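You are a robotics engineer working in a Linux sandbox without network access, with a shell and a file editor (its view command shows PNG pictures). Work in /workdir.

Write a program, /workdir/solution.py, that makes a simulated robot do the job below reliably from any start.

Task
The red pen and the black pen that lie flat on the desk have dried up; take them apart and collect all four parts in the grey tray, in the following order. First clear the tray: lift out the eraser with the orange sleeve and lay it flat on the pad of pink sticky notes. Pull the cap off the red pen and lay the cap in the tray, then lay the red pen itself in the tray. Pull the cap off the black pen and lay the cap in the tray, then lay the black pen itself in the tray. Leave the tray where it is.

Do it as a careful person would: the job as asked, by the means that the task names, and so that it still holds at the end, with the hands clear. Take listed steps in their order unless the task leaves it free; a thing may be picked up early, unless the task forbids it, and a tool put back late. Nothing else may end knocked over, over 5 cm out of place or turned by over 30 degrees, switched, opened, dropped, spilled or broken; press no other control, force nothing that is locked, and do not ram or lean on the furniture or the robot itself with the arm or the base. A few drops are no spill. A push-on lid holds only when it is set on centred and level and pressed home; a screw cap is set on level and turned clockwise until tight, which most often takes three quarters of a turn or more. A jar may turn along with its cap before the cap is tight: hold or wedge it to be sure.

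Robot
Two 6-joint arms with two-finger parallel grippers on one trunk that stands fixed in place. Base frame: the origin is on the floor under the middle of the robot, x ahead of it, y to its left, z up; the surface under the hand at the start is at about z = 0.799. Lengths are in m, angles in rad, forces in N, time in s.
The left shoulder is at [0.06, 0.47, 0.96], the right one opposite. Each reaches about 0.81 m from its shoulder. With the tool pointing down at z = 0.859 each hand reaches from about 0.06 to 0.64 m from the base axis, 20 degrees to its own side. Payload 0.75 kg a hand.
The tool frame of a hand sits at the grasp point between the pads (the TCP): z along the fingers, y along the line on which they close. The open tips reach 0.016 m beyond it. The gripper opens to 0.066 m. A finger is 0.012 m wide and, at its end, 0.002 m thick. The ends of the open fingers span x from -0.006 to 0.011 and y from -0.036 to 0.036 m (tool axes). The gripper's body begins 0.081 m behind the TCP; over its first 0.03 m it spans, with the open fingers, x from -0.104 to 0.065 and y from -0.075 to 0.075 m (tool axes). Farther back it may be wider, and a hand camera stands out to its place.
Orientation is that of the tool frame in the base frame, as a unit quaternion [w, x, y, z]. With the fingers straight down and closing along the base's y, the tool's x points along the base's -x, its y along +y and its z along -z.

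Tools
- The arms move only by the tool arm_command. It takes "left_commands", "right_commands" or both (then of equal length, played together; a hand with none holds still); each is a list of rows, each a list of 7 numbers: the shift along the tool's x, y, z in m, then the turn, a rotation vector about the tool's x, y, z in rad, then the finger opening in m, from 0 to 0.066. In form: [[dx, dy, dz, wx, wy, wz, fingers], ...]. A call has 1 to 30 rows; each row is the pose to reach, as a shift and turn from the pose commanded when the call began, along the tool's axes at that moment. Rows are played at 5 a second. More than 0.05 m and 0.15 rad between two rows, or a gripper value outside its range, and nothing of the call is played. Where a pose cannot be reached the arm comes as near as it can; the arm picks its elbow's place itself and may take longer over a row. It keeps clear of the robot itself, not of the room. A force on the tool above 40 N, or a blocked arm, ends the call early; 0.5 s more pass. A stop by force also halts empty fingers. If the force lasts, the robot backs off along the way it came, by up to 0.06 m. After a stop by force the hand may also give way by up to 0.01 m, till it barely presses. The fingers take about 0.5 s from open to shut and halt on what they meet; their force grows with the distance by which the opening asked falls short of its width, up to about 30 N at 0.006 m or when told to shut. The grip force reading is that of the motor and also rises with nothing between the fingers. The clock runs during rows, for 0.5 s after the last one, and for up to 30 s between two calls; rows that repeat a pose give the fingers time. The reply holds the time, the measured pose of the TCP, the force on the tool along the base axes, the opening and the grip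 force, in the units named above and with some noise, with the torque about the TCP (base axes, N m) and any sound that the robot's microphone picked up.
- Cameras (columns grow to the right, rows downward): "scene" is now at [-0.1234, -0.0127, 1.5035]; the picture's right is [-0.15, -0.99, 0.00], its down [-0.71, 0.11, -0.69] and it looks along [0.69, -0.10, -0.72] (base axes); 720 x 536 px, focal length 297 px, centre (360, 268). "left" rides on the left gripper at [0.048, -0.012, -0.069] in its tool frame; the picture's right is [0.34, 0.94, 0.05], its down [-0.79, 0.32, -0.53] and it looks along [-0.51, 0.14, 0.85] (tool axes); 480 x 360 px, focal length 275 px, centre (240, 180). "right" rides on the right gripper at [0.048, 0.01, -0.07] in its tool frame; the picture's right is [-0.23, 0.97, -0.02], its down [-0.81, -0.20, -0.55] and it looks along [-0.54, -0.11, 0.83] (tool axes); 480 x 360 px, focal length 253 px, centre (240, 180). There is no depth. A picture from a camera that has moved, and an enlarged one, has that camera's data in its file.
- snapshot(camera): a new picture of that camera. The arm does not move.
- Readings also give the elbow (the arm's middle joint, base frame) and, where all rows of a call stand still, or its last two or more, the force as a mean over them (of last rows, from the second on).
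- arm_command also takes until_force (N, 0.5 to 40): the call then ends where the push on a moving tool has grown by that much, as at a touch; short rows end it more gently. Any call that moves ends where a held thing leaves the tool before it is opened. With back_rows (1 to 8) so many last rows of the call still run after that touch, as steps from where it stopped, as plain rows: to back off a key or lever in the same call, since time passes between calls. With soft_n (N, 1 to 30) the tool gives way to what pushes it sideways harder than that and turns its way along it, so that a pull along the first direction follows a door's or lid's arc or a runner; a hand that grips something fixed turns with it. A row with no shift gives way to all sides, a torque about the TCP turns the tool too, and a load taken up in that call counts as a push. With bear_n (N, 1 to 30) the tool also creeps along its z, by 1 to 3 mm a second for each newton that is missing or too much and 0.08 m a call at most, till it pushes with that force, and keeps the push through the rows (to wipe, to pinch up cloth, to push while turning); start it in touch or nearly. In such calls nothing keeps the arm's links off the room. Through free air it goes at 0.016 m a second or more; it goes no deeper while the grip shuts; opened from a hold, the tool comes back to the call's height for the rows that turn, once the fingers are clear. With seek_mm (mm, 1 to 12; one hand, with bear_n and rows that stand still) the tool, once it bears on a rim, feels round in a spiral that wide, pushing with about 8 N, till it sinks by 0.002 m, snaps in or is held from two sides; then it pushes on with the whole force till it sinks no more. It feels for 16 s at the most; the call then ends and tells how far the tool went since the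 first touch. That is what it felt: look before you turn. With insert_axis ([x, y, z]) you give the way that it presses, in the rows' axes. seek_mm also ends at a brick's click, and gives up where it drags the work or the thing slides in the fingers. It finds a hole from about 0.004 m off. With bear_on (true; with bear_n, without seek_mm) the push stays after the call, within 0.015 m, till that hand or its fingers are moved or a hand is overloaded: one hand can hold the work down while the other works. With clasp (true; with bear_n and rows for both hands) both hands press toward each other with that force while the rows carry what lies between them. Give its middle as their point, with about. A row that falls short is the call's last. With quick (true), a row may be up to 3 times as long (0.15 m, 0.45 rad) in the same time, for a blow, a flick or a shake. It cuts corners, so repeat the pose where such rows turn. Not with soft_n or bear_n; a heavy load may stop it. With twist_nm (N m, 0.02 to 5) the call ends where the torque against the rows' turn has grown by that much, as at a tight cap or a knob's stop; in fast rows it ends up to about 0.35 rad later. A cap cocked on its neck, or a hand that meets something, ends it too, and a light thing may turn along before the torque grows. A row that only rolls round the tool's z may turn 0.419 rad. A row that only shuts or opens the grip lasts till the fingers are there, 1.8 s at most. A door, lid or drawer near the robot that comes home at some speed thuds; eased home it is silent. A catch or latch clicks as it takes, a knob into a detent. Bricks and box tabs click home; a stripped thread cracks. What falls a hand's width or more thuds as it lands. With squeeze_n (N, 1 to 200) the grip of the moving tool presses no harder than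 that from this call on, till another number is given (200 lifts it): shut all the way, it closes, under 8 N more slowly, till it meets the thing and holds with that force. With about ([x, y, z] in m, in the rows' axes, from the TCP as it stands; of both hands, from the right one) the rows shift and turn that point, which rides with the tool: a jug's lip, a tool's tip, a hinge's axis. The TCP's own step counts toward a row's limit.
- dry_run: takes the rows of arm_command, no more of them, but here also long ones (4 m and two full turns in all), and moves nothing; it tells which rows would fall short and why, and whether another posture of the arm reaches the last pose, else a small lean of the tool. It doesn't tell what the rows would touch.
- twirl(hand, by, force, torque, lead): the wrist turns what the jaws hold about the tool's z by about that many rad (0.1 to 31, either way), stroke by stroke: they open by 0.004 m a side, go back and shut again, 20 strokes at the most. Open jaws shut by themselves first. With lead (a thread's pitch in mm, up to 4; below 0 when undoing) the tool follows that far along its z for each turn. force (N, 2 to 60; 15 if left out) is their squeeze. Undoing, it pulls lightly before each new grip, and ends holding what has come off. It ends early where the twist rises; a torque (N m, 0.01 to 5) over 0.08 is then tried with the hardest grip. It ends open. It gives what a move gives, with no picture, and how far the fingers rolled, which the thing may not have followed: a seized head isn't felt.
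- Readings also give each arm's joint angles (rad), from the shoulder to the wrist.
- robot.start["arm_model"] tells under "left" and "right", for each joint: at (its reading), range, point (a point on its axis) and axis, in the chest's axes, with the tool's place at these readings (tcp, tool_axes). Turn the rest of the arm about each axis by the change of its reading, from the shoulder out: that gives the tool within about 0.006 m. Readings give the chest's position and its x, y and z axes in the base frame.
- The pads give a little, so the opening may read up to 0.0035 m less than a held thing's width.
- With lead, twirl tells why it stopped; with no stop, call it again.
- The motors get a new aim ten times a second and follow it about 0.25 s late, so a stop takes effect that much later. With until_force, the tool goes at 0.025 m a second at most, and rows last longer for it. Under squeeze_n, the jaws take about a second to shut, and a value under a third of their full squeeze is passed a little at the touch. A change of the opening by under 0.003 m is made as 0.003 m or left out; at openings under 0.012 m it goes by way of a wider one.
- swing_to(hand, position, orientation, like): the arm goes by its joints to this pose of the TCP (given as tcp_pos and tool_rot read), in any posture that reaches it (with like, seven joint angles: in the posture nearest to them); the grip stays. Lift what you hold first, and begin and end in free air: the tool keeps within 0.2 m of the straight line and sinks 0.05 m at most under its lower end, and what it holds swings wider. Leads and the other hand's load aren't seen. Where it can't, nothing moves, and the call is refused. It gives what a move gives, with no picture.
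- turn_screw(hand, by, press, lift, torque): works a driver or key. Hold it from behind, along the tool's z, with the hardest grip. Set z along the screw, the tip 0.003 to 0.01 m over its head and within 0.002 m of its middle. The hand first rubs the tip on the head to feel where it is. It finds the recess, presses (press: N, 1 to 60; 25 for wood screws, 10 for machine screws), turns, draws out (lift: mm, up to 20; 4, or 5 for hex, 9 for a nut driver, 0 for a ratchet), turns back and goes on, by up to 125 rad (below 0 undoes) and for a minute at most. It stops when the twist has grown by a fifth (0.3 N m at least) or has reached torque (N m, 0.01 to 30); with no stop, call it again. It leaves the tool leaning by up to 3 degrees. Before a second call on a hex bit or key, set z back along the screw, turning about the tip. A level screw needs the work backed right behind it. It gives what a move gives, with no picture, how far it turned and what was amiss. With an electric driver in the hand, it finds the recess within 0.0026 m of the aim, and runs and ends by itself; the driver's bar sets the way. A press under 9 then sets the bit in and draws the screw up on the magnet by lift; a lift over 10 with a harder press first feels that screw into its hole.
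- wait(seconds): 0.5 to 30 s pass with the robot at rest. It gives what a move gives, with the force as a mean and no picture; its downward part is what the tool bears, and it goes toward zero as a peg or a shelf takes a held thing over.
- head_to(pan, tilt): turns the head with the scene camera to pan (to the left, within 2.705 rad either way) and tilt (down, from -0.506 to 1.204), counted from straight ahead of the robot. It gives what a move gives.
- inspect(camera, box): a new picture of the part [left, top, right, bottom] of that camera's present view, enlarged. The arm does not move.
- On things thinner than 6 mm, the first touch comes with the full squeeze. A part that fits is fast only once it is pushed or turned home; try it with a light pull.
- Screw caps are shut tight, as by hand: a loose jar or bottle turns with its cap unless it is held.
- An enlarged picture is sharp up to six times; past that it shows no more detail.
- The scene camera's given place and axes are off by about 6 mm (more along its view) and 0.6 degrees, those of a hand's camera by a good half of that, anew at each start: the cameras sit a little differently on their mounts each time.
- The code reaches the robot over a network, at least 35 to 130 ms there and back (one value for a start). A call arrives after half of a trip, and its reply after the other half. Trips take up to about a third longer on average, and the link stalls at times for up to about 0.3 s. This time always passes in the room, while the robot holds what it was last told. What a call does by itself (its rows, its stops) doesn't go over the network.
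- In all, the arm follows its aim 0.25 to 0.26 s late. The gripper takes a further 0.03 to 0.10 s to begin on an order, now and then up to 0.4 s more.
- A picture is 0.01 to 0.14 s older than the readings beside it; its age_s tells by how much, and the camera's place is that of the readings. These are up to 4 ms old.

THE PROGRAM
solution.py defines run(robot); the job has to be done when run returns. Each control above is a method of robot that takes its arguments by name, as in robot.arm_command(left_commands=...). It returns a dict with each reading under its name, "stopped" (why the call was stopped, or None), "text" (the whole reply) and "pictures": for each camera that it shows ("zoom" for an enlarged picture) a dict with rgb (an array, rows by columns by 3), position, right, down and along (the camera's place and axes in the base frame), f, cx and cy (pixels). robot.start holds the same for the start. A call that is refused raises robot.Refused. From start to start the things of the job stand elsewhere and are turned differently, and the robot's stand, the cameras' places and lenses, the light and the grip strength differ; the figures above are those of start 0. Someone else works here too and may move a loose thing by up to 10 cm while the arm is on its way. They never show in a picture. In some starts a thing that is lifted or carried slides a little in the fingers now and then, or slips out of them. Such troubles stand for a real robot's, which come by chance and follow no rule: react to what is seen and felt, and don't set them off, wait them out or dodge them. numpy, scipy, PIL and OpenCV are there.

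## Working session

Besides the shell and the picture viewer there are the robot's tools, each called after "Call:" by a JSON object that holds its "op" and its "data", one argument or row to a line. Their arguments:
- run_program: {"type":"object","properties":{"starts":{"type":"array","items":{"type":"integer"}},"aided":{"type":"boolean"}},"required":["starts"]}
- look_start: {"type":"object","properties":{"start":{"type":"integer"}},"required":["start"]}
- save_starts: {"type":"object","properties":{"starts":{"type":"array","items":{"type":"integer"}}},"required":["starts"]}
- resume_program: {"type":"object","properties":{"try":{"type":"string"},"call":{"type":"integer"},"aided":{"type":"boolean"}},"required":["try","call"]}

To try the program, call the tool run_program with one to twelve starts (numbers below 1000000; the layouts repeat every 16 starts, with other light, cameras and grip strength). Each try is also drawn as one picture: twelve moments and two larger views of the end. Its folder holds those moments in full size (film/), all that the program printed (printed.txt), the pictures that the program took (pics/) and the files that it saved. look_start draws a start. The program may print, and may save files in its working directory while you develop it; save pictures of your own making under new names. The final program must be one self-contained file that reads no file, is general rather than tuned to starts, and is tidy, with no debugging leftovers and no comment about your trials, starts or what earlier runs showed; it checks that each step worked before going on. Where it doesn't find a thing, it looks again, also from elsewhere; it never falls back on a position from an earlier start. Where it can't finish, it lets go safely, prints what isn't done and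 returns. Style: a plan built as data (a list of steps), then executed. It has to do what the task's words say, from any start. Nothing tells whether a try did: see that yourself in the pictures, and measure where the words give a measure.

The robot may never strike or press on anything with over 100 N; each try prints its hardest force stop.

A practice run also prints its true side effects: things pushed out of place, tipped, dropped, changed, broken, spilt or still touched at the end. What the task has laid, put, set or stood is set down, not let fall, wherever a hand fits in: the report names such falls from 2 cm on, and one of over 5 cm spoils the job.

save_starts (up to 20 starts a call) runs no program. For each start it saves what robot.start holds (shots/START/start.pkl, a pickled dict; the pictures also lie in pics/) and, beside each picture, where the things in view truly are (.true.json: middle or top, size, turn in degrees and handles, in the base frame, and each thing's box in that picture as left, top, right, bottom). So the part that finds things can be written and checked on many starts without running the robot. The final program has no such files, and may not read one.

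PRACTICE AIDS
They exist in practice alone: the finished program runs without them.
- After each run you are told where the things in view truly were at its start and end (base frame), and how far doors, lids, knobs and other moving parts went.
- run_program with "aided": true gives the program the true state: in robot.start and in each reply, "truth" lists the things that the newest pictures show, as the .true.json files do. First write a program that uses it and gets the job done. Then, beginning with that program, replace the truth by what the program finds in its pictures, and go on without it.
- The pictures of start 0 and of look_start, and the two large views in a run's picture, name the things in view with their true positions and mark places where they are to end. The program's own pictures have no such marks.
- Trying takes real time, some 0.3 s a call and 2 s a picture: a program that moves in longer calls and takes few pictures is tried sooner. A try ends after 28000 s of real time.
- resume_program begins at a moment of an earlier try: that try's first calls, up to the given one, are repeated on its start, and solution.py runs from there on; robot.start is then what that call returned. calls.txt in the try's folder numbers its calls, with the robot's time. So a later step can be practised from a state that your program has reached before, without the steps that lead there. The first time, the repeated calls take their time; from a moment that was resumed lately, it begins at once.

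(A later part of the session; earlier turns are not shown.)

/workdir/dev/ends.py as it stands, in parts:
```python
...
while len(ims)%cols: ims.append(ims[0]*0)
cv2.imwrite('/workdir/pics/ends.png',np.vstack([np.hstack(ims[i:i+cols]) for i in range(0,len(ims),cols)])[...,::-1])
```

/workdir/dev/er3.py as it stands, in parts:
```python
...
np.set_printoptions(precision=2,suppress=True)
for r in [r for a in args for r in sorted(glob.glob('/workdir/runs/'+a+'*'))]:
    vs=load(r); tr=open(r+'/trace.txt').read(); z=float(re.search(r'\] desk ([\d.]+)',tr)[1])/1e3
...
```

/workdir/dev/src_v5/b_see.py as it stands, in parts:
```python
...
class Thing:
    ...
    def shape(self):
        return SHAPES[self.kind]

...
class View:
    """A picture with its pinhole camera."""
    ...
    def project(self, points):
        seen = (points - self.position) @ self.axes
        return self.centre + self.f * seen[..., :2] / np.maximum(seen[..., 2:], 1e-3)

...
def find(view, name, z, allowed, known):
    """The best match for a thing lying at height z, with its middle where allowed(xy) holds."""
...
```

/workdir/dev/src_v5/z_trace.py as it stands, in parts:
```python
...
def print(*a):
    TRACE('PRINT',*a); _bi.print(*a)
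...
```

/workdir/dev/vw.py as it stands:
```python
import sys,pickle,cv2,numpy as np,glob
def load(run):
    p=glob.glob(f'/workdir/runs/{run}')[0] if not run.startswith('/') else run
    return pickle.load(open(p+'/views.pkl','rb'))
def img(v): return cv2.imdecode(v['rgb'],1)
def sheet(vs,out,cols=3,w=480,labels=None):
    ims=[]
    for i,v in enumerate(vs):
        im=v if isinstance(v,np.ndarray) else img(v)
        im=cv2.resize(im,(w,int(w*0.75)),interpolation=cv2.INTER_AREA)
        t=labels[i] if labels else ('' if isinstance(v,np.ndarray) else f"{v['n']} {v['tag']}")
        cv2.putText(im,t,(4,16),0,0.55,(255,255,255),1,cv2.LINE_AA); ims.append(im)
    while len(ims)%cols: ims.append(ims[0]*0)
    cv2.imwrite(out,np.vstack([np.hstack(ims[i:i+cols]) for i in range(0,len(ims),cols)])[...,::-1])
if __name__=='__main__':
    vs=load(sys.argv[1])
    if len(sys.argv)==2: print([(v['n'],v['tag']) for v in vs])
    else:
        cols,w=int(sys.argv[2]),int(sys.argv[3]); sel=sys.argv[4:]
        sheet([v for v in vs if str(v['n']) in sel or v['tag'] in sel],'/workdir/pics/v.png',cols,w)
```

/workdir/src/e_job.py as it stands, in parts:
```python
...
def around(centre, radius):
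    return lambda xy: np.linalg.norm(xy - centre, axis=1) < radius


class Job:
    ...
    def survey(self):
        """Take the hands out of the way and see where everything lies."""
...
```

Call:
{"op": "run_program", "data": {
  "starts": [1000,1001,1002,1003,1004,1005,1006,1007,1008,1009,1010,1011]
}}

```text
start 1000: the program ran to its end; ended at 404 s after 338 calls; force stops 0; side effects: none; picture: runs/036_start1000/film.png
truly, at the start (base frame, m): eraser middle [0.639, 0.077, 0.819], turned -8.0 degrees; pink sticky notes middle [0.401, 0.309, 0.814], turned -117.0 degrees; red pen middle [0.477, 0.008, 0.815], turned 5.0 degrees; grey stamp tray middle [0.639, 0.077, 0.82], turned -8.0 degrees; grey stamp tray top [0.639, 0.077, 0.813], turned -8.0 degrees; black pen middle [0.419, 0.04, 0.815], turned -14.0 degrees; black pen cap middle [0.407, -0.011, 0.816], turned -14.0 degrees; red pen cap middle [0.482, -0.044, 0.816], turned 5.0 degrees; blank white sheet middle [0.653, 0.421, 0.81], its own corners [[0.586, 0.53, 0.812], [0.573, 0.321, 0.813], [0.72, 0.311, 0.81], [0.733, 0.521, 0.81]], 100% lying open; stamped sheet middle [0.593, -0.25, 0.81], its own corners [[0.51, -0.132, 0.812], [0.477, -0.342, 0.81], [0.68, -0.371, 0.813], [0.708, -0.158, 0.81]], 100% lying open; red ink pad lid middle [0.797, 0.372, 0.821], turned to -0.0 degrees (shut 0.0, open 178.0)
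truly, at the end (base frame, m): eraser middle [0.399, 0.312, 0.825], turned 18.0 degrees; pink sticky notes middle [0.401, 0.309, 0.814], turned -117.0 degrees; red pen middle [0.645, 0.08, 0.817], turned 17.0 degrees; grey stamp tray middle [0.636, 0.076, 0.82], turned -8.0 degrees; grey stamp tray top [0.636, 0.076, 0.813], turned -8.0 degrees; black pen middle [0.635, 0.085, 0.817], turned -163.0 degrees; violet ink pad lid middle [0.49, -0.444, 0.821], turned to -0.0 degrees (shut 0.0, open 178.0); violet ink pad middle [0.49, -0.445, 0.814], turned -118.0 degrees; cream stamp middle [0.578, -0.448, 0.828], turned 77.0 degrees; teal stamp middle [0.591, -0.519, 0.828], turned 42.0 degrees; blank white sheet middle [0.653, 0.421, 0.81], its own corners [[0.586, 0.53, 0.812], [0.573, 0.321, 0.813], [0.72, 0.311, 0.81], [0.733, 0.521, 0.81]], 100% lying open; stamped sheet middle [0.593, -0.25, 0.81], its own corners [[0.51, -0.132, 0.812], [0.477, -0.342, 0.81], [0.68, -0.371, 0.813], [0.708, -0.158, 0.81]], 100% lying open
truly, parts that move: red ink pad lid turns from 0 (shut) to 178 (open) degrees: -0 at the start, -0 to -0 on the way, -0 at the end; violet ink pad lid turns from 0 (shut) to 178 (open) degrees: -0 at the start, -0 to -0 on the way, -0 at the end
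Done: the eraser lies on the pad and the four parts lie in the tray.

start 1001: the program ran to its end; ended at 515 s after 399 calls; force stops 0; side effects: none; picture: runs/036_start1001/film.png
truly, at the start (base frame, m): eraser middle [0.631, -0.096, 0.808], turned 3.0 degrees; pink sticky notes middle [0.518, -0.006, 0.804], turned 95.0 degrees; red pen middle [0.495, -0.163, 0.804], turned 8.0 degrees; grey stamp tray middle [0.631, -0.096, 0.809], turned 3.0 degrees; grey stamp tray top [0.631, -0.096, 0.802], turned 3.0 degrees; black pen middle [0.44, -0.156, 0.804], turned 22.0 degrees; black pen cap middle [0.46, -0.204, 0.805], turned 22.0 degrees; red pen cap middle [0.503, -0.214, 0.805], turned 8.0 degrees; blank white sheet middle [0.592, 0.264, 0.799], its own corners [[0.505, 0.358, 0.801], [0.532, 0.15, 0.802], [0.679, 0.169, 0.798], [0.652, 0.378, 0.798]], 100% lying open; red ink pad lid middle [0.729, 0.206, 0.81], turned to -0.0 degrees (shut 0.0, open 178.0); red ink pad middle [0.729, 0.206, 0.803], turned -64.0 degrees
truly, at the end (base frame, m): eraser middle [0.519, -0.006, 0.815], turned 51.0 degrees; pink sticky notes middle [0.518, -0.006, 0.804], turned 95.0 degrees; red pen middle [0.641, -0.097, 0.806], turned -21.0 degrees; grey stamp tray middle [0.631, -0.097, 0.809], turned 4.0 degrees; grey stamp tray top [0.631, -0.097, 0.802], turned 4.0 degrees; black pen middle [0.622, -0.097, 0.806], turned -21.0 degrees; yellow slip middle [0.549, 0.491, 0.799], its own corners [[0.496, 0.565, 0.801], [0.497, 0.417, 0.798], [0.602, 0.418, 0.802], [0.601, 0.566, 0.798]], 100% lying open; violet ink pad lid middle [0.573, -0.612, 0.81], turned to -0.0 degrees (shut 0.0, open 178.0); violet ink pad middle [0.573,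 -0.613, 0.803], turned -77.0 degrees; blank white sheet middle [0.592, 0.264, 0.799], its own corners [[0.505, 0.358, 0.801], [0.532, 0.15, 0.802], [0.679, 0.169, 0.798], [0.652, 0.378, 0.798]], 100% lying open
truly, parts that move: red ink pad lid turns from 0 (shut) to 178 (open) degrees: -0 at the start, -0 to -0 on the way, -0 at the end; violet ink pad lid turns from 0 (shut) to 178 (open) degrees: -0 at the start, -0 to -0 on the way, -0 at the end
Trying to pull the cap off the black pen: the cap did not come off
Done: the eraser lies on the pad and the four parts lie in the tray.

start 1002: the program ran to its end; ended at 320 s after 253 calls; force stops 0; side effects: none; picture: runs/036_start1002/film.png
truly, at the start (base frame, m): eraser middle [0.598, -0.031, 0.815], turned -6.0 degrees; pink sticky notes middle [0.304, 0.12, 0.81], turned -57.0 degrees; red pen middle [0.434, -0.093, 0.811], turned -2.0 degrees; grey stamp tray middle [0.598, -0.031, 0.816], turned -6.0 degrees; grey stamp tray top [0.598, -0.031, 0.809], turned -6.0 degrees; black pen middle [0.366, -0.102, 0.811], turned 7.0 degrees; black pen cap middle [0.374, -0.154, 0.812], turned 7.0 degrees; red pen cap middle [0.433, -0.145, 0.812], turned -2.0 degrees; blank white sheet middle [0.581, 0.31, 0.806], its own corners [[0.504, 0.413, 0.808], [0.51, 0.203, 0.809], [0.658, 0.207, 0.805], [0.652, 0.417, 0.805]], 100% lying open; stamped sheet middle [0.581, -0.364, 0.806], its own corners [[0.488, -0.253, 0.808], [0.474, -0.465, 0.805], [0.678, -0.477, 0.809], [0.687, -0.262, 0.805]], 100% lying open
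truly, at the end (base frame, m): eraser middle [0.302, 0.123, 0.821], turned 84.0 degrees; pink sticky notes middle [0.304, 0.12, 0.81], turned -57.0 degrees; red pen middle [0.606, -0.033, 0.813], turned -25.0 degrees; grey stamp tray middle [0.598, -0.031, 0.816], turned -6.0 degrees; grey stamp tray top [0.598, -0.031, 0.809], turned -6.0 degrees; black pen middle [0.584, -0.03, 0.813], turned -30.0 degrees; violet ink pad lid middle [0.536, -0.596, 0.817], turned to -0.0 degrees (shut 0.0, open 178.0); violet ink pad middle [0.537, -0.596, 0.81], turned -61.0 degrees; yellow slip middle [0.562, 0.54, 0.806], its own corners [[0.517, 0.619, 0.808], [0.503, 0.472, 0.805], [0.607, 0.462, 0.809], [0.621, 0.609, 0.805]], 100% lying open; stamped sheet middle [0.581, -0.364, 0.806], its own corners [[0.488, -0.253, 0.808], [0.474, -0.465, 0.805], [0.678, -0.477, 0.809], [0.687, -0.262, 0.805]], 100% lying open; blank white sheet middle [0.581, 0.31, 0.806], its own corners [[0.504, 0.413, 0.808], [0.51, 0.203, 0.809], [0.658, 0.207, 0.805], [0.652, 0.417, 0.805]], 100% lying open; cream stamp middle [0.62, -0.561, 0.824], turned 59.0 degrees; cream stamp cap middle [0.62, -0.561, 0.81], turned 59.0 degrees
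truly, parts that move: violet ink pad lid turns from 0 (shut) to 178 (open) degrees: -0 at the start, -0 to -0 on the way, -0 at the end; red ink pad lid turns from 0 (shut) to 178 (open) degrees: -0 at the start, -0 to -0 on the way, -0 at the end
Done: the eraser lies on the pad and the four parts lie in the tray.

start 1003: the program ran to its end; ended at 723 s after 599 calls; force stops 0; side effects: none; picture: runs/036_start1003/film.png
truly, at the start (base frame, m): eraser middle [0.568, 0.003, 0.805], turned 17.0 degrees; pink sticky notes middle [0.425, 0.15, 0.8], turned -180.0 degrees; red pen middle [0.443, -0.079, 0.8], turned 5.0 degrees; grey stamp tray middle [0.568, 0.003, 0.806], turned 17.0 degrees; grey stamp tray top [0.568, 0.003, 0.799], turned 17.0 degrees; black pen middle [0.373, -0.063, 0.8], turned -13.0 degrees; black pen cap middle [0.362, -0.114, 0.802], turned -13.0 degrees; red pen cap middle [0.448, -0.13, 0.802], turned 5.0 degrees; stamped sheet middle [0.589, -0.323, 0.795], its own corners [[0.49, -0.218, 0.797], [0.488, -0.43, 0.795], [0.693, -0.43, 0.799], [0.69, -0.215, 0.795]], 100% lying open
truly, at the end (base frame, m): eraser middle [0.428, 0.154, 0.811], turned 45.0 degrees; pink sticky notes middle [0.425, 0.15, 0.8], turned -180.0 degrees; red pen middle [0.568, 0.008, 0.803], turned 36.0 degrees; grey stamp tray middle [0.568, 0.003, 0.806], turned 17.0 degrees; grey stamp tray top [0.568, 0.003, 0.799], turned 17.0 degrees; black pen middle [0.558, 0.001, 0.803], turned 35.0 degrees; violet ink pad lid middle [0.537, -0.494, 0.807], turned to -0.0 degrees (shut 0.0, open 178.0); violet ink pad middle [0.538, -0.494, 0.8], turned -42.0 degrees; yellow slip middle [0.519, 0.579, 0.795], its own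 corners [[0.469, 0.655, 0.798], [0.463, 0.507, 0.795], [0.568, 0.503, 0.799], [0.574, 0.651, 0.795]], 100% lying open; blank white sheet middle [0.551, 0.35, 0.795], its own corners [[0.468, 0.448, 0.798], [0.486, 0.239, 0.799], [0.633, 0.251, 0.795], [0.616, 0.461, 0.795]], 100% lying open; stamped sheet middle [0.589, -0.323, 0.795], its own corners [[0.49, -0.218, 0.797], [0.488, -0.43, 0.795], [0.693, -0.43, 0.799], [0.69, -0.215, 0.795]], 100% lying open; teal stamp middle [0.638, -0.54, 0.814], turned 116.0 degrees; cream stamp middle [0.667, -0.483, 0.814], turned 85.0 degrees
truly, parts that move: violet ink pad lid turns from 0 (shut) to 178 (open) degrees: -0 at the start, -0 to -0 on the way, -0 at the end; red ink pad lid turns from 0 (shut) to 178 (open) degrees: -0 at the start, -0 to -0 on the way, -0 at the end
Trying to pull the cap off the black pen: the cap did not come off
Done: the eraser lies on the pad and the four parts lie in the tray.

start 1004: the program ran to its end; ended at 414 s after 346 calls; force stops 1, the hardest at 40 N; side effects: none; picture: runs/036_start1004/film.png
truly, at the start (base frame, m): eraser middle [0.654, 0.086, 0.815], turned -2.0 degrees; pink sticky notes middle [0.428, 0.181, 0.81], turned -74.0 degrees; red pen middle [0.536, 0.006, 0.811], turned 3.0 degrees; grey stamp tray middle [0.654, 0.086, 0.816], turned -2.0 degrees; grey stamp tray top [0.654, 0.086, 0.809], turned -2.0 degrees; black pen middle [0.47, 0.002, 0.811], turned 6.0 degrees; black pen cap middle [0.476, -0.05, 0.812], turned 6.0 degrees; red pen cap middle [0.539, -0.046, 0.812], turned 3.0 degrees; stamped sheet middle [0.701, -0.229, 0.806], its own corners [[0.593, -0.133, 0.808], [0.609, -0.345, 0.806], [0.812,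 -0.327, 0.809], [0.791, -0.113, 0.806]], 100% lying open
truly, at the end (base frame, m): eraser middle [0.43, 0.183, 0.82], turned 54.0 degrees; pink sticky notes middle [0.428, 0.181, 0.81], turned -74.0 degrees; red pen middle [0.663, 0.084, 0.813], turned 21.0 degrees; grey stamp tray middle [0.654, 0.087, 0.816], turned -2.0 degrees; grey stamp tray top [0.654, 0.087, 0.809], turned -2.0 degrees; black pen middle [0.644, 0.087, 0.813], turned 20.0 degrees; blank white sheet middle [0.606, 0.438, 0.806], its own corners [[0.515, 0.529, 0.808], [0.55, 0.322, 0.809], [0.696, 0.347, 0.806], [0.661, 0.554, 0.806]], 100% lying open; yellow slip middle [0.555, 0.664, 0.806], its own corners [[0.499, 0.735, 0.808], [0.506, 0.587, 0.806], [0.61, 0.592, 0.809], [0.604, 0.74, 0.806]], 100% lying open
truly, parts that move: red ink pad lid turns from 0 (shut) to 178 (open) degrees: -0 at the start, -0 to -0 on the way, -0 at the end; violet ink pad lid turns from 0 (shut) to 178 (open) degrees: -0 at the start, -0 to -0 on the way, -0 at the end
Done: the eraser lies on the pad and the four parts lie in the tray.

start 1005: the program ran to its end; ended at 370 s after 304 calls; force stops 0; side effects: none; picture: runs/036_start1005/film.png
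truly, at the start (base frame, m): eraser middle [0.592, -0.062, 0.802], turned -2.0 degrees; pink sticky notes middle [0.346, 0.123, 0.798], turned 169.0 degrees; red pen middle [0.463, -0.113, 0.798], turned -16.0 degrees; grey stamp tray middle [0.592, -0.062, 0.804], turned -2.0 degrees; grey stamp tray top [0.592, -0.062, 0.797], turned -2.0 degrees; black pen middle [0.389, -0.095, 0.798], turned -13.0 degrees; black pen cap middle [0.378, -0.146, 0.799], turned -13.0 degrees; red pen cap middle [0.45, -0.163, 0.799], turned -16.0 degrees; blank white sheet middle [0.603, 0.293, 0.793], its own corners [[0.531, 0.399, 0.796], [0.527, 0.19, 0.797], [0.675, 0.187, 0.793], [0.679, 0.397, 0.793]], 100% lying open; stamped sheet middle [0.574, -0.38, 0.793], its own corners [[0.486, -0.265, 0.795], [0.463, -0.477, 0.793], [0.666, -0.497, 0.796], [0.685, -0.283, 0.793]], 100% lying open
truly, at the end (base frame, m): eraser middle [0.347, 0.123, 0.809], turned 34.0 degrees; pink sticky notes middle [0.346, 0.123, 0.798], turned 169.0 degrees; red pen middle [0.602, -0.061, 0.801], turned -21.0 degrees; grey stamp tray middle [0.592, -0.062, 0.804], turned -2.0 degrees; grey stamp tray top [0.592, -0.062, 0.797], turned -2.0 degrees; black pen middle [0.579, -0.061, 0.801], turned -20.0 degrees; violet ink pad lid middle [0.487, -0.556, 0.805], turned to -0.0 degrees (shut 0.0, open 178.0); violet ink pad middle [0.488, -0.557, 0.798], turned -96.0 degrees; stamped sheet middle [0.574, -0.38, 0.793], its own corners [[0.486, -0.265, 0.795], [0.463, -0.477, 0.793], [0.666, -0.497, 0.796], [0.685, -0.283, 0.793]], 100% lying open; cream stamp middle [0.593, -0.553, 0.812], turned 50.0 degrees; yellow slip middle [0.594, 0.524, 0.793], its own corners [[0.552, 0.605, 0.796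], [0.532, 0.458, 0.793], [0.636, 0.444, 0.796], [0.656, 0.591, 0.793]], 100% lying open; cream stamp cap middle [0.593, -0.553, 0.798], turned 50.0 degrees; teal stamp middle [0.595, -0.605, 0.812], turned 62.0 degrees; teal stamp cap middle [0.595, -0.605, 0.798], turned 62.0 degrees; blank white sheet middle [0.603, 0.293, 0.793], its own corners [[0.531, 0.399, 0.796], [0.527, 0.19, 0.797], [0.675, 0.187, 0.793], [0.679, 0.397, 0.793]], 100% lying open
truly, parts that move: violet ink pad lid turns from 0 (shut) to 178 (open) degrees: -0 at the start, -0 to -0 on the way, -0 at the end; red ink pad lid turns from 0 (shut) to 178 (open) degrees: -0 at the start, -0 to -0 on the way, -0 at the end
Done: the eraser lies on the pad and the four parts lie in the tray.

start 1006: the program ran to its end; ended at 478 s after 356 calls; force stops 0; side effects: none; picture: runs/036_start1006/film.png
truly, at the start (base frame, m): eraser middle [0.675, 0.131, 0.807], turned 24.0 degrees; pink sticky notes middle [0.629, 0.298, 0.803], turned -105.0 degrees; red pen middle [0.527, 0.055, 0.803], turned 3.0 degrees; grey stamp tray middle [0.675, 0.131, 0.808], turned 24.0 degrees; grey stamp tray top [0.675, 0.131, 0.801], turned 24.0 degrees; black pen middle [0.477, 0.043, 0.803], turned -4.0 degrees; black pen cap middle [0.474, -0.009, 0.804], turned -4.0 degrees; red pen cap middle [0.53, 0.003, 0.804], turned 3.0 degrees; blank white sheet middle [0.626, 0.483, 0.798], its own corners [[0.538, 0.577, 0.8], [0.568, 0.369, 0.801], [0.714, 0.39, 0.798], [0.685, 0.598, 0.798]], 100% lying open; stamped sheet middle [0.703, -0.186, 0.798], its own corners [[0.598, -0.087, 0.8], [0.608, -0.299, 0.798], [0.813, -0.287, 0.801], [0.797, -0.072, 0.798]], 100%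 lying open
truly, at the end (base frame, m): eraser middle [0.632, 0.298, 0.813], turned 24.0 degrees; pink sticky notes middle [0.629, 0.298, 0.803], turned -105.0 degrees; red pen middle [0.679, 0.139, 0.805], turned 43.0 degrees; grey stamp tray middle [0.676, 0.131, 0.808], turned 23.0 degrees; grey stamp tray top [0.676, 0.131, 0.801], turned 23.0 degrees; black pen middle [0.663, 0.13, 0.805], turned 48.0 degrees; blank white sheet middle [0.626, 0.483, 0.798], its own corners [[0.538, 0.577, 0.8], [0.568, 0.369, 0.801], [0.714, 0.39, 0.798], [0.685, 0.598, 0.798]], 100% lying open; violet ink pad lid middle [0.639, -0.405, 0.809], turned to -0.0 degrees (shut 0.0, open 178.0); violet ink pad middle [0.639, -0.406, 0.802], turned -123.0 degrees; yellow slip middle [0.581, 0.71, 0.798], its own corners [[0.527, 0.783, 0.8], [0.53, 0.635, 0.798], [0.635, 0.638, 0.801], [0.632, 0.785, 0.798]], 100% lying open
truly, parts that move: violet ink pad lid turns from 0 (shut) to 178 (open) degrees: -0 at the start, -0 to -0 on the way, -0 at the end; red ink pad lid turns from 0 (shut) to 178 (open) degrees: -0 at the start, -0 to -0 on the way, -0 at the end
Done: the eraser lies on the pad and the four parts lie in the tray.

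start 1007: the program ran to its end; ended at 387 s after 327 calls; force stops 0; side effects: none; picture: runs/036_start1007/film.png
truly, at the start (base frame, m): eraser middle [0.661, -0.108, 0.815], turned -10.0 degrees; pink sticky notes middle [0.388, 0.113, 0.81], turned -68.0 degrees; red pen middle [0.525, -0.179, 0.81], turned -4.0 degrees; grey stamp tray middle [0.661, -0.108, 0.816], turned -10.0 degrees; grey stamp tray top [0.661, -0.108, 0.809], turned -10.0 degrees; black pen middle [0.456, -0.212, 0.81], turned 9.0 degrees; black pen cap middle [0.465, -0.264, 0.812], turned 9.0 degrees; red pen cap middle [0.522, -0.231, 0.812], turned -4.0 degrees; blank white sheet middle [0.598, 0.236, 0.805], its own corners [[0.507, 0.328, 0.808], [0.542, 0.121, 0.809], [0.688, 0.145, 0.805], [0.653, 0.352, 0.805]], 100% lying open
truly, at the end (base frame, m): eraser middle [0.384, 0.116, 0.822], turned 75.0 degrees; pink sticky notes middle [0.388, 0.113, 0.81], turned -68.0 degrees; red pen middle [0.662, -0.107, 0.813], turned -27.0 degrees; grey stamp tray middle [0.658, -0.106, 0.816], turned -8.0 degrees; grey stamp tray top [0.658, -0.106, 0.809], turned -8.0 degrees; black pen middle [0.648, -0.106, 0.813], turned -27.0 degrees; yellow slip middle [0.546, 0.462, 0.805], its own corners [[0.49, 0.533, 0.808], [0.497, 0.386, 0.805], [0.602, 0.391, 0.809], [0.595, 0.538, 0.805]], 100% lying open; blank white sheet middle [0.598, 0.236, 0.805], its own corners [[0.507, 0.328, 0.808], [0.542, 0.121, 0.809], [0.688, 0.145, 0.805], [0.653, 0.352, 0.805]], 100% lying open
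truly, parts that move: red ink pad lid turns from 0 (shut) to 178 (open) degrees: -0 at the start, -0 to -0 on the way, -0 at the end; violet ink pad lid turns from 0 (shut) to 178 (open) degrees: -0 at the start, -0 to -0 on the way, -0 at the end
Done: the eraser lies on the pad and the four parts lie in the tray.

start 1008: the program ran to its end; ended at 345 s after 290 calls; force stops 0; side effects: none; picture: runs/036_start1008/film.png
truly, at the start (base frame, m): eraser middle [0.633, -0.082, 0.809], turned -2.0 degrees; pink sticky notes middle [0.501, 0.082, 0.803], turned -146.0 degrees; red pen middle [0.464, -0.138, 0.804], turned -6.0 degrees; grey stamp tray middle [0.633, -0.082, 0.81], turned -2.0 degrees; grey stamp tray top [0.633, -0.082, 0.803], turned -2.0 degrees; black pen middle [0.419, -0.128, 0.804], turned -10.0 degrees; black pen cap middle [0.411, -0.18, 0.805], turned -10.0 degrees; red pen cap middle [0.459, -0.19, 0.805], turned -6.0 degrees; stamped sheet middle [0.603, -0.401, 0.799], its own corners [[0.513, -0.288, 0.801], [0.492, -0.5, 0.799], [0.696, -0.517, 0.802], [0.712, -0.303, 0.799]], 100% lying open; blank white sheet middle [0.624, 0.272, 0.799], its own corners [[0.551, 0.377, 0.802], [0.55, 0.167, 0.802], [0.698, 0.166, 0.799], [0.699, 0.376, 0.799]], 100% lying open
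truly, at the end (base frame, m): eraser middle [0.498, 0.084, 0.814], turned 79.0 degrees; pink sticky notes middle [0.501, 0.082, 0.803], turned -146.0 degrees; red pen middle [0.64, -0.085, 0.806], turned -21.0 degrees; grey stamp tray middle [0.633, -0.083, 0.81], turned -2.0 degrees; grey stamp tray top [0.633, -0.083, 0.803], turned -2.0 degrees; black pen middle [0.622, -0.085, 0.807], turned -21.0 degrees; violet ink pad lid middle [0.53, -0.592, 0.811], turned to -0.0 degrees (shut 0.0, open 178.0); violet ink pad middle [0.53, -0.593, 0.804], turned -69.0 degrees; stamped sheet middle [0.603, -0.401, 0.799], its own corners [[0.513, -0.288, 0.801], [0.492, -0.5, 0.799], [0.696, -0.517, 0.802], [0.712, -0.303, 0.799]], 100% lying open; yellow slip middle [0.613, 0.503, 0.799], its own corners [[0.57, 0.583, 0.802], [0.551, 0.436, 0.799], [0.655, 0.423, 0.802], [0.674, 0.57, 0.799]], 100% lying open; teal stamp middle [0.59, -0.682, 0.818], turned 120.0 degrees; teal stamp cap middle [0.59, -0.682, 0.804], turned 120.0 degrees; pink stamp middle [0.659, -0.58, 0.818], turned -66.0 degrees; pink stamp cap middle [0.659, -0.58, 0.804], turned -66.0 degrees; blank white sheet middle [0.624, 0.272, 0.799], its own corners [[0.551, 0.377, 0.802], [0.55, 0.167, 0.802], [0.698, 0.166, 0.799], [0.699, 0.376, 0.799]], 100% lying open
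truly, parts that move: violet ink pad lid turns from 0 (shut) to 178 (open) degrees: -0 at the start, -0 to -0 on the way, -0 at the end; red ink pad lid turns from 0 (shut) to 178 (open) degrees: -0 at the start, -0 to -0 on the way, -0 at the end
Done: the eraser lies on the pad and the four parts lie in the tray.

start 1009: the program ran to its end; ended at 329 s after 274 calls; force stops 1, the hardest at 40 N; side effects: none; picture: runs/036_start1009/film.png
truly, at the start (base frame, m): eraser middle [0.595, -0.019, 0.813], turned 19.0 degrees; pink sticky notes middle [0.422, 0.062, 0.809], turned -59.0 degrees; red pen middle [0.452, -0.08, 0.809], turned -8.0 degrees; grey stamp tray middle [0.595, -0.019, 0.815], turned 19.0 degrees; grey stamp tray top [0.595, -0.019, 0.808], turned 19.0 degrees; black pen middle [0.381, -0.084, 0.809], turned 12.0 degrees; black pen cap middle [0.392, -0.135, 0.81], turned 12.0 degrees; red pen cap middle [0.446, -0.131, 0.81], turned -8.0 degrees; blank white sheet middle [0.574, 0.34, 0.804], its own corners [[0.49, 0.437, 0.807], [0.51, 0.228, 0.808], [0.657, 0.242, 0.804], [0.638, 0.451, 0.804]], 100% lying open; red ink pad lid middle [0.712, 0.286, 0.816], turned to -0.0 degrees (shut 0.0, open 178.0); red ink pad middle [0.713, 0.286, 0.809], turned -39.0 degrees; stamped sheet middle [0.618, -0.333, 0.804], its own corners [[0.518, -0.229, 0.806], [0.518, -0.441, 0.804], [0.722, -0.439, 0.807], [0.717, -0.224, 0.804]], 100% lying open
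truly, at the end (base frame, m): eraser middle [0.421, 0.067, 0.819], turned 77.0 degrees; pink sticky notes middle [0.423, 0.062, 0.809], turned -59.0 degrees; red pen middle [0.594, -0.019, 0.812], turned -4.0 degrees; grey stamp tray middle [0.589, -0.019, 0.815], turned 19.0 degrees; grey stamp tray top [0.589, -0.019, 0.808], turned 19.0 degrees; black pen middle [0.577, -0.023, 0.812], turned -5.0 degrees; violet ink pad lid middle [0.553, -0.527, 0.816], turned to -0.0 degrees (shut 0.0, open 178.0); violet ink pad middle [0.553, -0.528, 0.809], turned -133.0 degrees; yellow slip middle [0.539, 0.568, 0.804], its own corners [[0.489, 0.644, 0.807], [0.485, 0.496, 0.804], [0.59, 0.493, 0.807], [0.594, 0.641, 0.804]], 100% lying open; blank white sheet middle [0.574, 0.34, 0.804], its own corners [[0.49, 0.437, 0.807], [0.51, 0.228, 0.808], [0.657, 0.242, 0.804], [0.638, 0.451, 0.804]], 100% lying open; stamped sheet middle [0.618, -0.333, 0.804], its own corners [[0.518, -0.229, 0.806], [0.518, -0.441, 0.804], [0.722, -0.439, 0.807], [0.717, -0.224, 0.804]], 100% lying open
truly, parts that move: red ink pad lid turns from 0 (shut) to 178 (open) degrees: -0 at the start, -0 to -0 on the way, -0 at the end; violet ink pad lid turns from 0 (shut) to 178 (open) degrees: -0 at the start, -0 to -0 on the way, -0 at the end
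Done: the eraser lies on the pad and the four parts lie in the tray.

start 1010: the program ran to its end; ended at 333 s after 290 calls; force stops 0; side effects: none; picture: runs/036_start1010/film.png
truly, at the start (base frame, m): eraser middle [0.608, -0.045, 0.818], turned -19.0 degrees; pink sticky notes middle [0.434, 0.116, 0.813], turned -80.0 degrees; red pen middle [0.484, -0.108, 0.814], turned -12.0 degrees; grey stamp tray middle [0.608, -0.045, 0.819], turned -19.0 degrees; grey stamp tray top [0.608, -0.045, 0.812], turned -19.0 degrees; black pen middle [0.413, -0.099, 0.814], turned -9.0 degrees; black pen cap middle [0.405, -0.15, 0.815], turned -9.0 degrees; red pen cap middle [0.473, -0.159, 0.815], turned -12.0 degrees; stamped sheet middle [0.611, -0.363, 0.809], its own corners [[0.518, -0.254, 0.811], [0.505, -0.466, 0.809], [0.709, -0.476, 0.812], [0.717, -0.261, 0.809]], 100% lying open
truly, at the end (base frame, m): eraser middle [0.434, 0.123, 0.824], turned 73.0 degrees; pink sticky notes middle [0.434, 0.116, 0.813], turned -80.0 degrees; red pen middle [0.62, -0.047, 0.816], turned -38.0 degrees; grey stamp tray middle [0.608, -0.046, 0.819], turned -19.0 degrees; grey stamp tray top [0.608, -0.046, 0.812], turned -19.0 degrees; black pen middle [0.597, -0.044, 0.816], turned -38.0 degrees; yellow slip middle [0.585, 0.541, 0.809], its own corners [[0.539, 0.619, 0.811], [0.526, 0.471, 0.809], [0.631, 0.462, 0.812], [0.644, 0.61, 0.809]], 100% lying open; violet ink pad lid middle [0.57, -0.621, 0.82], turned to -0.0 degrees (shut 0.0, open 178.0); violet ink pad middle [0.571, -0.621, 0.813], turned -63.0 degrees; stamped sheet middle [0.611, -0.363, 0.809], its own corners [[0.518, -0.254, 0.811], [0.505, -0.466, 0.809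], [0.709, -0.476, 0.812], [0.717, -0.261, 0.809]], 100% lying open; blank white sheet middle [0.606, 0.31, 0.809], its own corners [[0.529, 0.413, 0.811], [0.536, 0.203, 0.812], [0.684, 0.208, 0.809], [0.676, 0.418, 0.809]], 100% lying open
truly, parts that move: violet ink pad lid turns from 0 (shut) to 178 (open) degrees: -0 at the start, -0 to -0 on the way, -0 at the end; red ink pad lid turns from 0 (shut) to 178 (open) degrees: -0 at the start, -0 to -0 on the way, -0 at the end
Done: the eraser lies on the pad and the four parts lie in the tray.

start 1011: the program ran to its end; ended at 306 s after 260 calls; force stops 1, the hardest at 40 N; side effects: none; picture: runs/036_start1011/film.png
truly, at the start (base frame, m): eraser middle [0.586, 0.0, 0.811], turned -11.0 degrees; pink sticky notes middle [0.489, 0.169, 0.807], turned -178.0 degrees; red pen middle [0.446, -0.062, 0.807], turned 2.0 degrees; grey stamp tray middle [0.586, 0.0, 0.812], turned -11.0 degrees; grey stamp tray top [0.586, 0.0, 0.805], turned -11.0 degrees; black pen middle [0.377, -0.047, 0.807], turned -11.0 degrees; black pen cap middle [0.367, -0.098, 0.808], turned -11.0 degrees; red pen cap middle [0.449, -0.113, 0.808], turned 2.0 degrees; stamped sheet middle [0.578, -0.315, 0.802], its own corners [[0.483, -0.206, 0.804], [0.473, -0.419, 0.802], [0.677, -0.427, 0.805], [0.683, -0.212, 0.802]], 100% lying open; blank white sheet middle [0.567, 0.358, 0.802], its own corners [[0.489, 0.46, 0.804], [0.498, 0.25, 0.805], [0.645, 0.256, 0.802], [0.636, 0.466, 0.802]], 100% lying open
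truly, at the end (base frame, m): eraser middle [0.491, 0.174, 0.817], turned 49.0 degrees; pink sticky notes middle [0.489, 0.169, 0.807], turned -178.0 degrees; red pen middle [0.594, -0.007, 0.809], turned -30.0 degrees; grey stamp tray middle [0.587, -0.002, 0.812], turned -11.0 degrees; grey stamp tray top [0.587, -0.002, 0.805], turned -11.0 degrees; black pen middle [0.574, -0.004, 0.809], turned -30.0 degrees; violet ink pad lid middle [0.475, -0.528, 0.813], turned to -0.0 degrees (shut 0.0, open 178.0); violet ink pad middle [0.475, -0.529, 0.806], turned -55.0 degrees; yellow slip middle [0.544, 0.588, 0.802], its own corners [[0.498, 0.666, 0.804], [0.486, 0.519, 0.802], [0.59, 0.511, 0.805], [0.602, 0.658, 0.802]], 100% lying open; blank white sheet middle [0.567, 0.358, 0.802], its own corners [[0.489, 0.46, 0.804], [0.498, 0.25, 0.805], [0.645, 0.256, 0.802], [0.636, 0.466, 0.802]], 100% lying open; cream stamp middle [0.618, -0.469, 0.82], turned 117.0 degrees; stamped sheet middle [0.578, -0.315, 0.802], its own corners [[0.483, -0.206, 0.804], [0.473, -0.419, 0.802], [0.677, -0.427, 0.805], [0.683, -0.212, 0.802]], 100% lying open; teal stamp middle [0.621, -0.609, 0.82], turned 32.0 degrees; teal stamp cap middle [0.621, -0.609, 0.807], turned 32.0 degrees
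truly, parts that move: violet ink pad lid turns from 0 (shut) to 178 (open) degrees: -0 at the start, -0 to -0 on the way, -0 at the end; red ink pad lid turns from 0 (shut) to 178 (open) degrees: -0 at the start, -0 to -0 on the way, -0 at the end
Done: the eraser lies on the pad and the four parts lie in the tray.
```

```bash
cd /workdir && cp solution.py dev/final_v6.py && cp -r src dev/src_v6 && ls runs/036_start1003 runs/036_start1003/film; ls runs/036_start1003/pics | tail -12; cat runs/036_start1003/pics/$(ls runs/036_start1003/pics | grep json | tail -1); head -30 runs/036_start1003/calls.txt | cut -c1-250
```

```text
runs/036_start1003:
calls.txt
film
film.png
pics
printed.txt
solution.py

runs/036_start1003/film:
00_0s.png
01_32s.png
02_54s.png
03_93s.png
04_116s.png
05_174s.png
06_219s.png
07_303s.png
08_379s.png
09_525s.png
10_617s.png
11_723s.png
620_left.json
620_left.png
622_left.json
622_left.png
632_left.json
632_left.png
647_zoom.json
647_zoom.png
648_zoom.json
648_zoom.png
649_zoom.json
649_zoom.png
{"position": [-0.1229, -0.0, 1.5026], "right": [0.0, -1.0, 0.0], "down": [-0.7262, 0.0, -0.6875], "along": [0.6875, 0.0, -0.7262], "f": 1648.2, "cx": 642.0, "cy": 115.0, "age_s": 0.045}1 1.2 s head_to
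2 4.4 s arm_command
3 4.4 s snapshot
4 7.5 s arm_command
5 7.5 s snapshot
6 7.6 s snapshot
7 7.7 s inspect
8 11.3 s arm_command
9 11.4 s snapshot
10 14.9 s arm_command
11 18.1 s arm_command
12 18.1 s snapshot
13 21.6 s arm_command
14 21.6 s inspect
15 22.0 s inspect
16 22.5 s inspect
17 23.8 s inspect
18 25.1 s inspect
19 26.0 s inspect
20 26.1 s inspect
21 26.3 s inspect
22 26.6 s inspect
23 27.1 s inspect
24 32.4 s arm_command
25 33.1 s arm_command
26 33.2 s snapshot
27 35.6 s arm_command
28 37.0 s arm_command
29 37.0 s snapshot
30 37.8 s arm_command
```

```bash
cd /workdir && cat > dev/ends2.py <<'E'
"""End pictures of final-build runs: the tray and the pad in the last survey."""
import sys,glob,json,cv2,numpy as np,importlib.util
spec=importlib.util.spec_from_file_location('sol','/workdir/dev/final_v6.py'); S=importlib.util.module_from_spec(spec); sys.modules['sol']=S; spec.loader.exec_module(S)
def view(p):
    d=json.load(open(p[:-4]+'.json')); d['rgb']=cv2.imread(p)[...,::-1]; return S.View(d)
ims=[]
for d in sorted(sum([glob.glob('/workdir/runs/'+a+'*') for a in sys.argv[1:]],[])):
    ps=sorted(glob.glob(d+'/pics/*_zoom.png'),key=lambda p:int(p.split('/')[-1].split('_')[0]))
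    vs=[]
    for p in ps[::-1]:
        vs.append(view(p))
        if vs[-1].f<900: break
    row=[]
    for name,half in (('tray',0.095),('pad',0.06)):
        t=S.find(vs[-1],name,0.8,S.in_work_area,[])
        for v in vs:
            q=np.r_[t.xy,0.81]; p=v.project(q); r=half*v.f/((q-v.position)@v.axes)[2]; im=v.rgb
            if r*0.7<p[0]<im.shape[1]-r*0.7 and r*.4<p[1]<im.shape[0]-r*.4: break
        w=int(260*half/0.095); k=w/(2*r)
        row.append(cv2.warpAffine(im,np.array([[k,0,w/2-k*p[0]],[0,k,90-k*p[1]]]),(w,180),flags=cv2.INTER_AREA))
    im=np.hstack(row); im=np.clip(im*min(2.5,200/np.percentile(im,98)),0,255).astype(np.uint8)
    cv2.putText(im,d.split('/')[-1],(4,14),0,0.45,(255,255,255),1,cv2.LINE_AA); ims.append(im)
while len(ims)%3: ims.append(ims[0]*0)
cv2.imwrite('/workdir/pics/ends.png',np.vstack([np.hstack(ims[i:i+3]) for i in range(0,len(ims),3)])[...,::-1])
E
python3 dev/ends2.py 036
```

```text
(no output)
```

View /workdir/pics/ends.png

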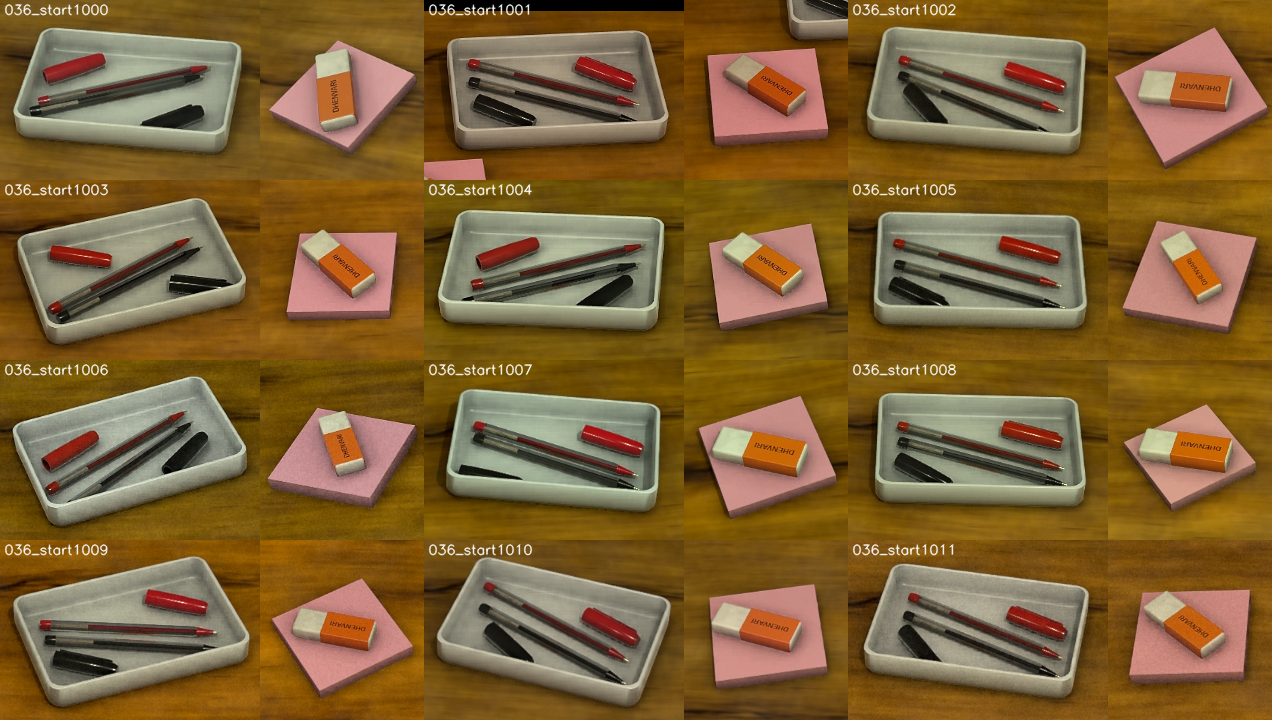

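View /workdir/runs/036_start1003/film.png

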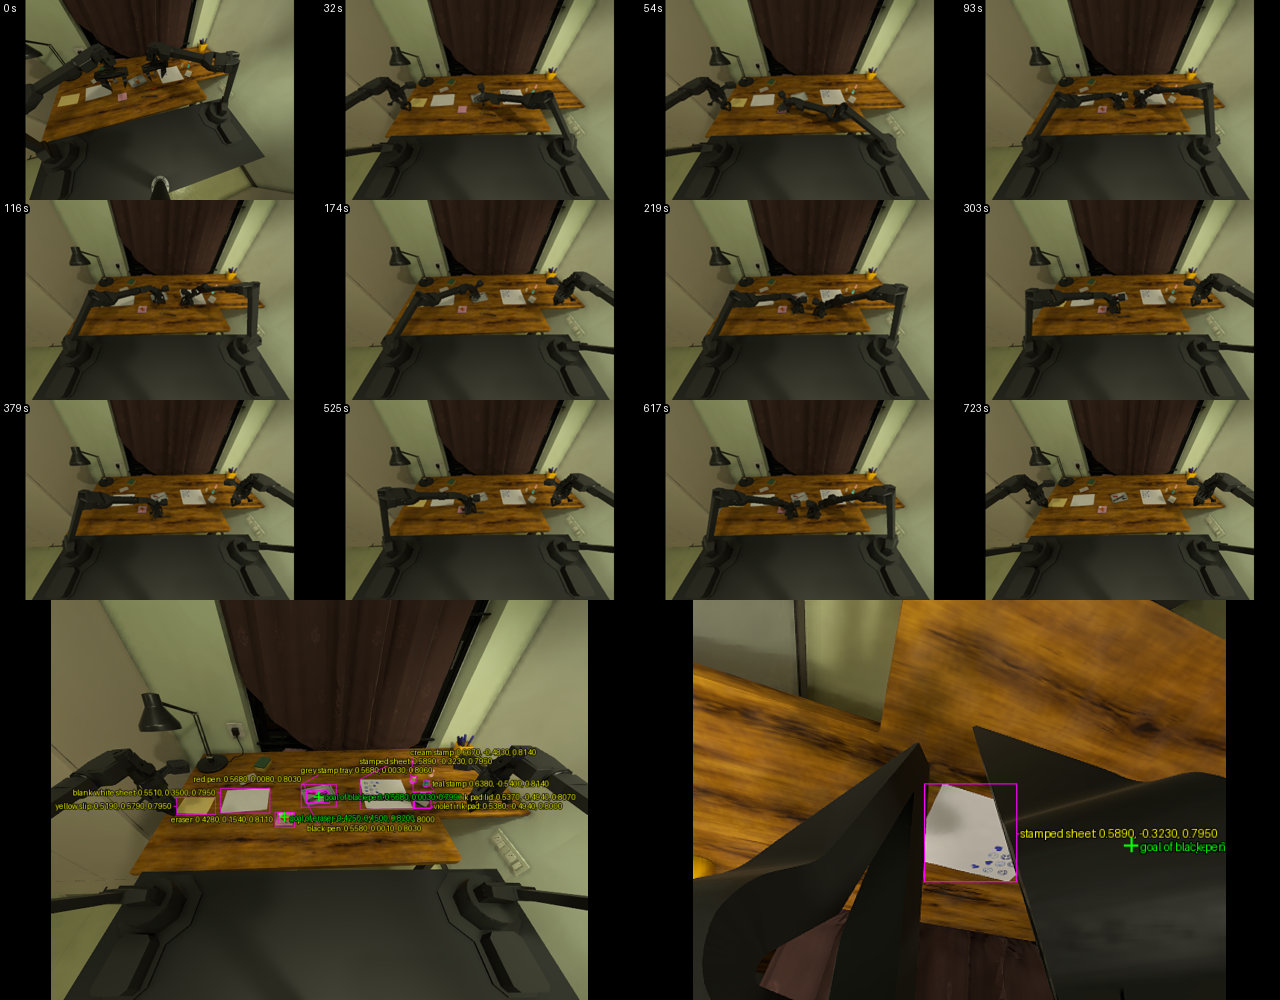

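```bash
cd /workdir && cat > dev/loop.py <<'E'
import sys,glob,json,cv2,numpy as np,importlib.util
spec=importlib.util.spec_from_file_location('sol','/workdir/dev/final_v6.py'); S=importlib.util.module_from_spec(spec); sys.modules['sol']=S; spec.loader.exec_module(S)
sys.path.insert(0,'/workdir/dev')
from vw import sheet
def view(p):
    d=json.load(open(p[:-4]+'.json')); d['rgb']=cv2.imread(p)[...,::-1]; return S.View(d)
d='/workdir/runs/'+sys.argv[1]
ps=sorted(glob.glob(d+'/pics/*_zoom.png'),key=lambda p:int(p.split('/')[-1].split('_')[0]))
ims=[];lab=[]
for p in ps:
    v=view(p)
    if 700<v.f<900:
        t=S.find(v,sys.argv[2],0.8,S.around(np.array([0.4,0]),0.13),[])
        print(p.split('/')[-1],round(v.f),t and (np.round(t.xy*1000),round(np.degrees(t.yaw)),round(t.score,2)))
        ims.append(v.rgb[150:450,160:560].astype(np.uint8)); lab.append(p.split('/')[-1])
sheet(ims,'/workdir/pics/v.png',4,320,lab)
E
python3 dev/loop.py 036_start1003 "black pen"
```

```text
017_zoom.png 759 (array([373., -67.]), -101, 0.59)
022_zoom.png 759 (array([373., -67.]), -101, 0.64)
067_zoom.png 759 (array([373., -67.]), -101, 0.63)
126_zoom.png 759 (array([373., -65.]), -101, 0.62)
148_zoom.png 759 (array([373., -67.]), -101, 0.67)
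186_zoom.png 759 (array([373., -66.]), -101, 0.58)
245_zoom.png 759 (array([372., -74.]), -100, 0.66)
283_zoom.png 759 (array([350., -18.]), -89, 0.79)
319_zoom.png 759 (array([349., -16.]), -88, 0.74)
352_zoom.png 759 (array([349., -20.]), -88, 0.78)
391_zoom.png 759 (array([350., -18.]), -89, 0.81)
426_zoom.png 759 (array([349., -20.]), -89, 0.83)
461_zoom.png 759 (array([350., -20.]), -89, 0.84)
498_zoom.png 759 (array([348., -19.]), -88, 0.79)
532_zoom.png 759 (array([350., -22.]), -89, 0.83)
595_zoom.png 759 (array([355.,  -3.]), 90, 0.4)
613_zoom.png 759 (array([355.,  -4.]), 90, 0.42)
647_zoom.png 759 (array([497.,  63.]), 159, 0.1)
```

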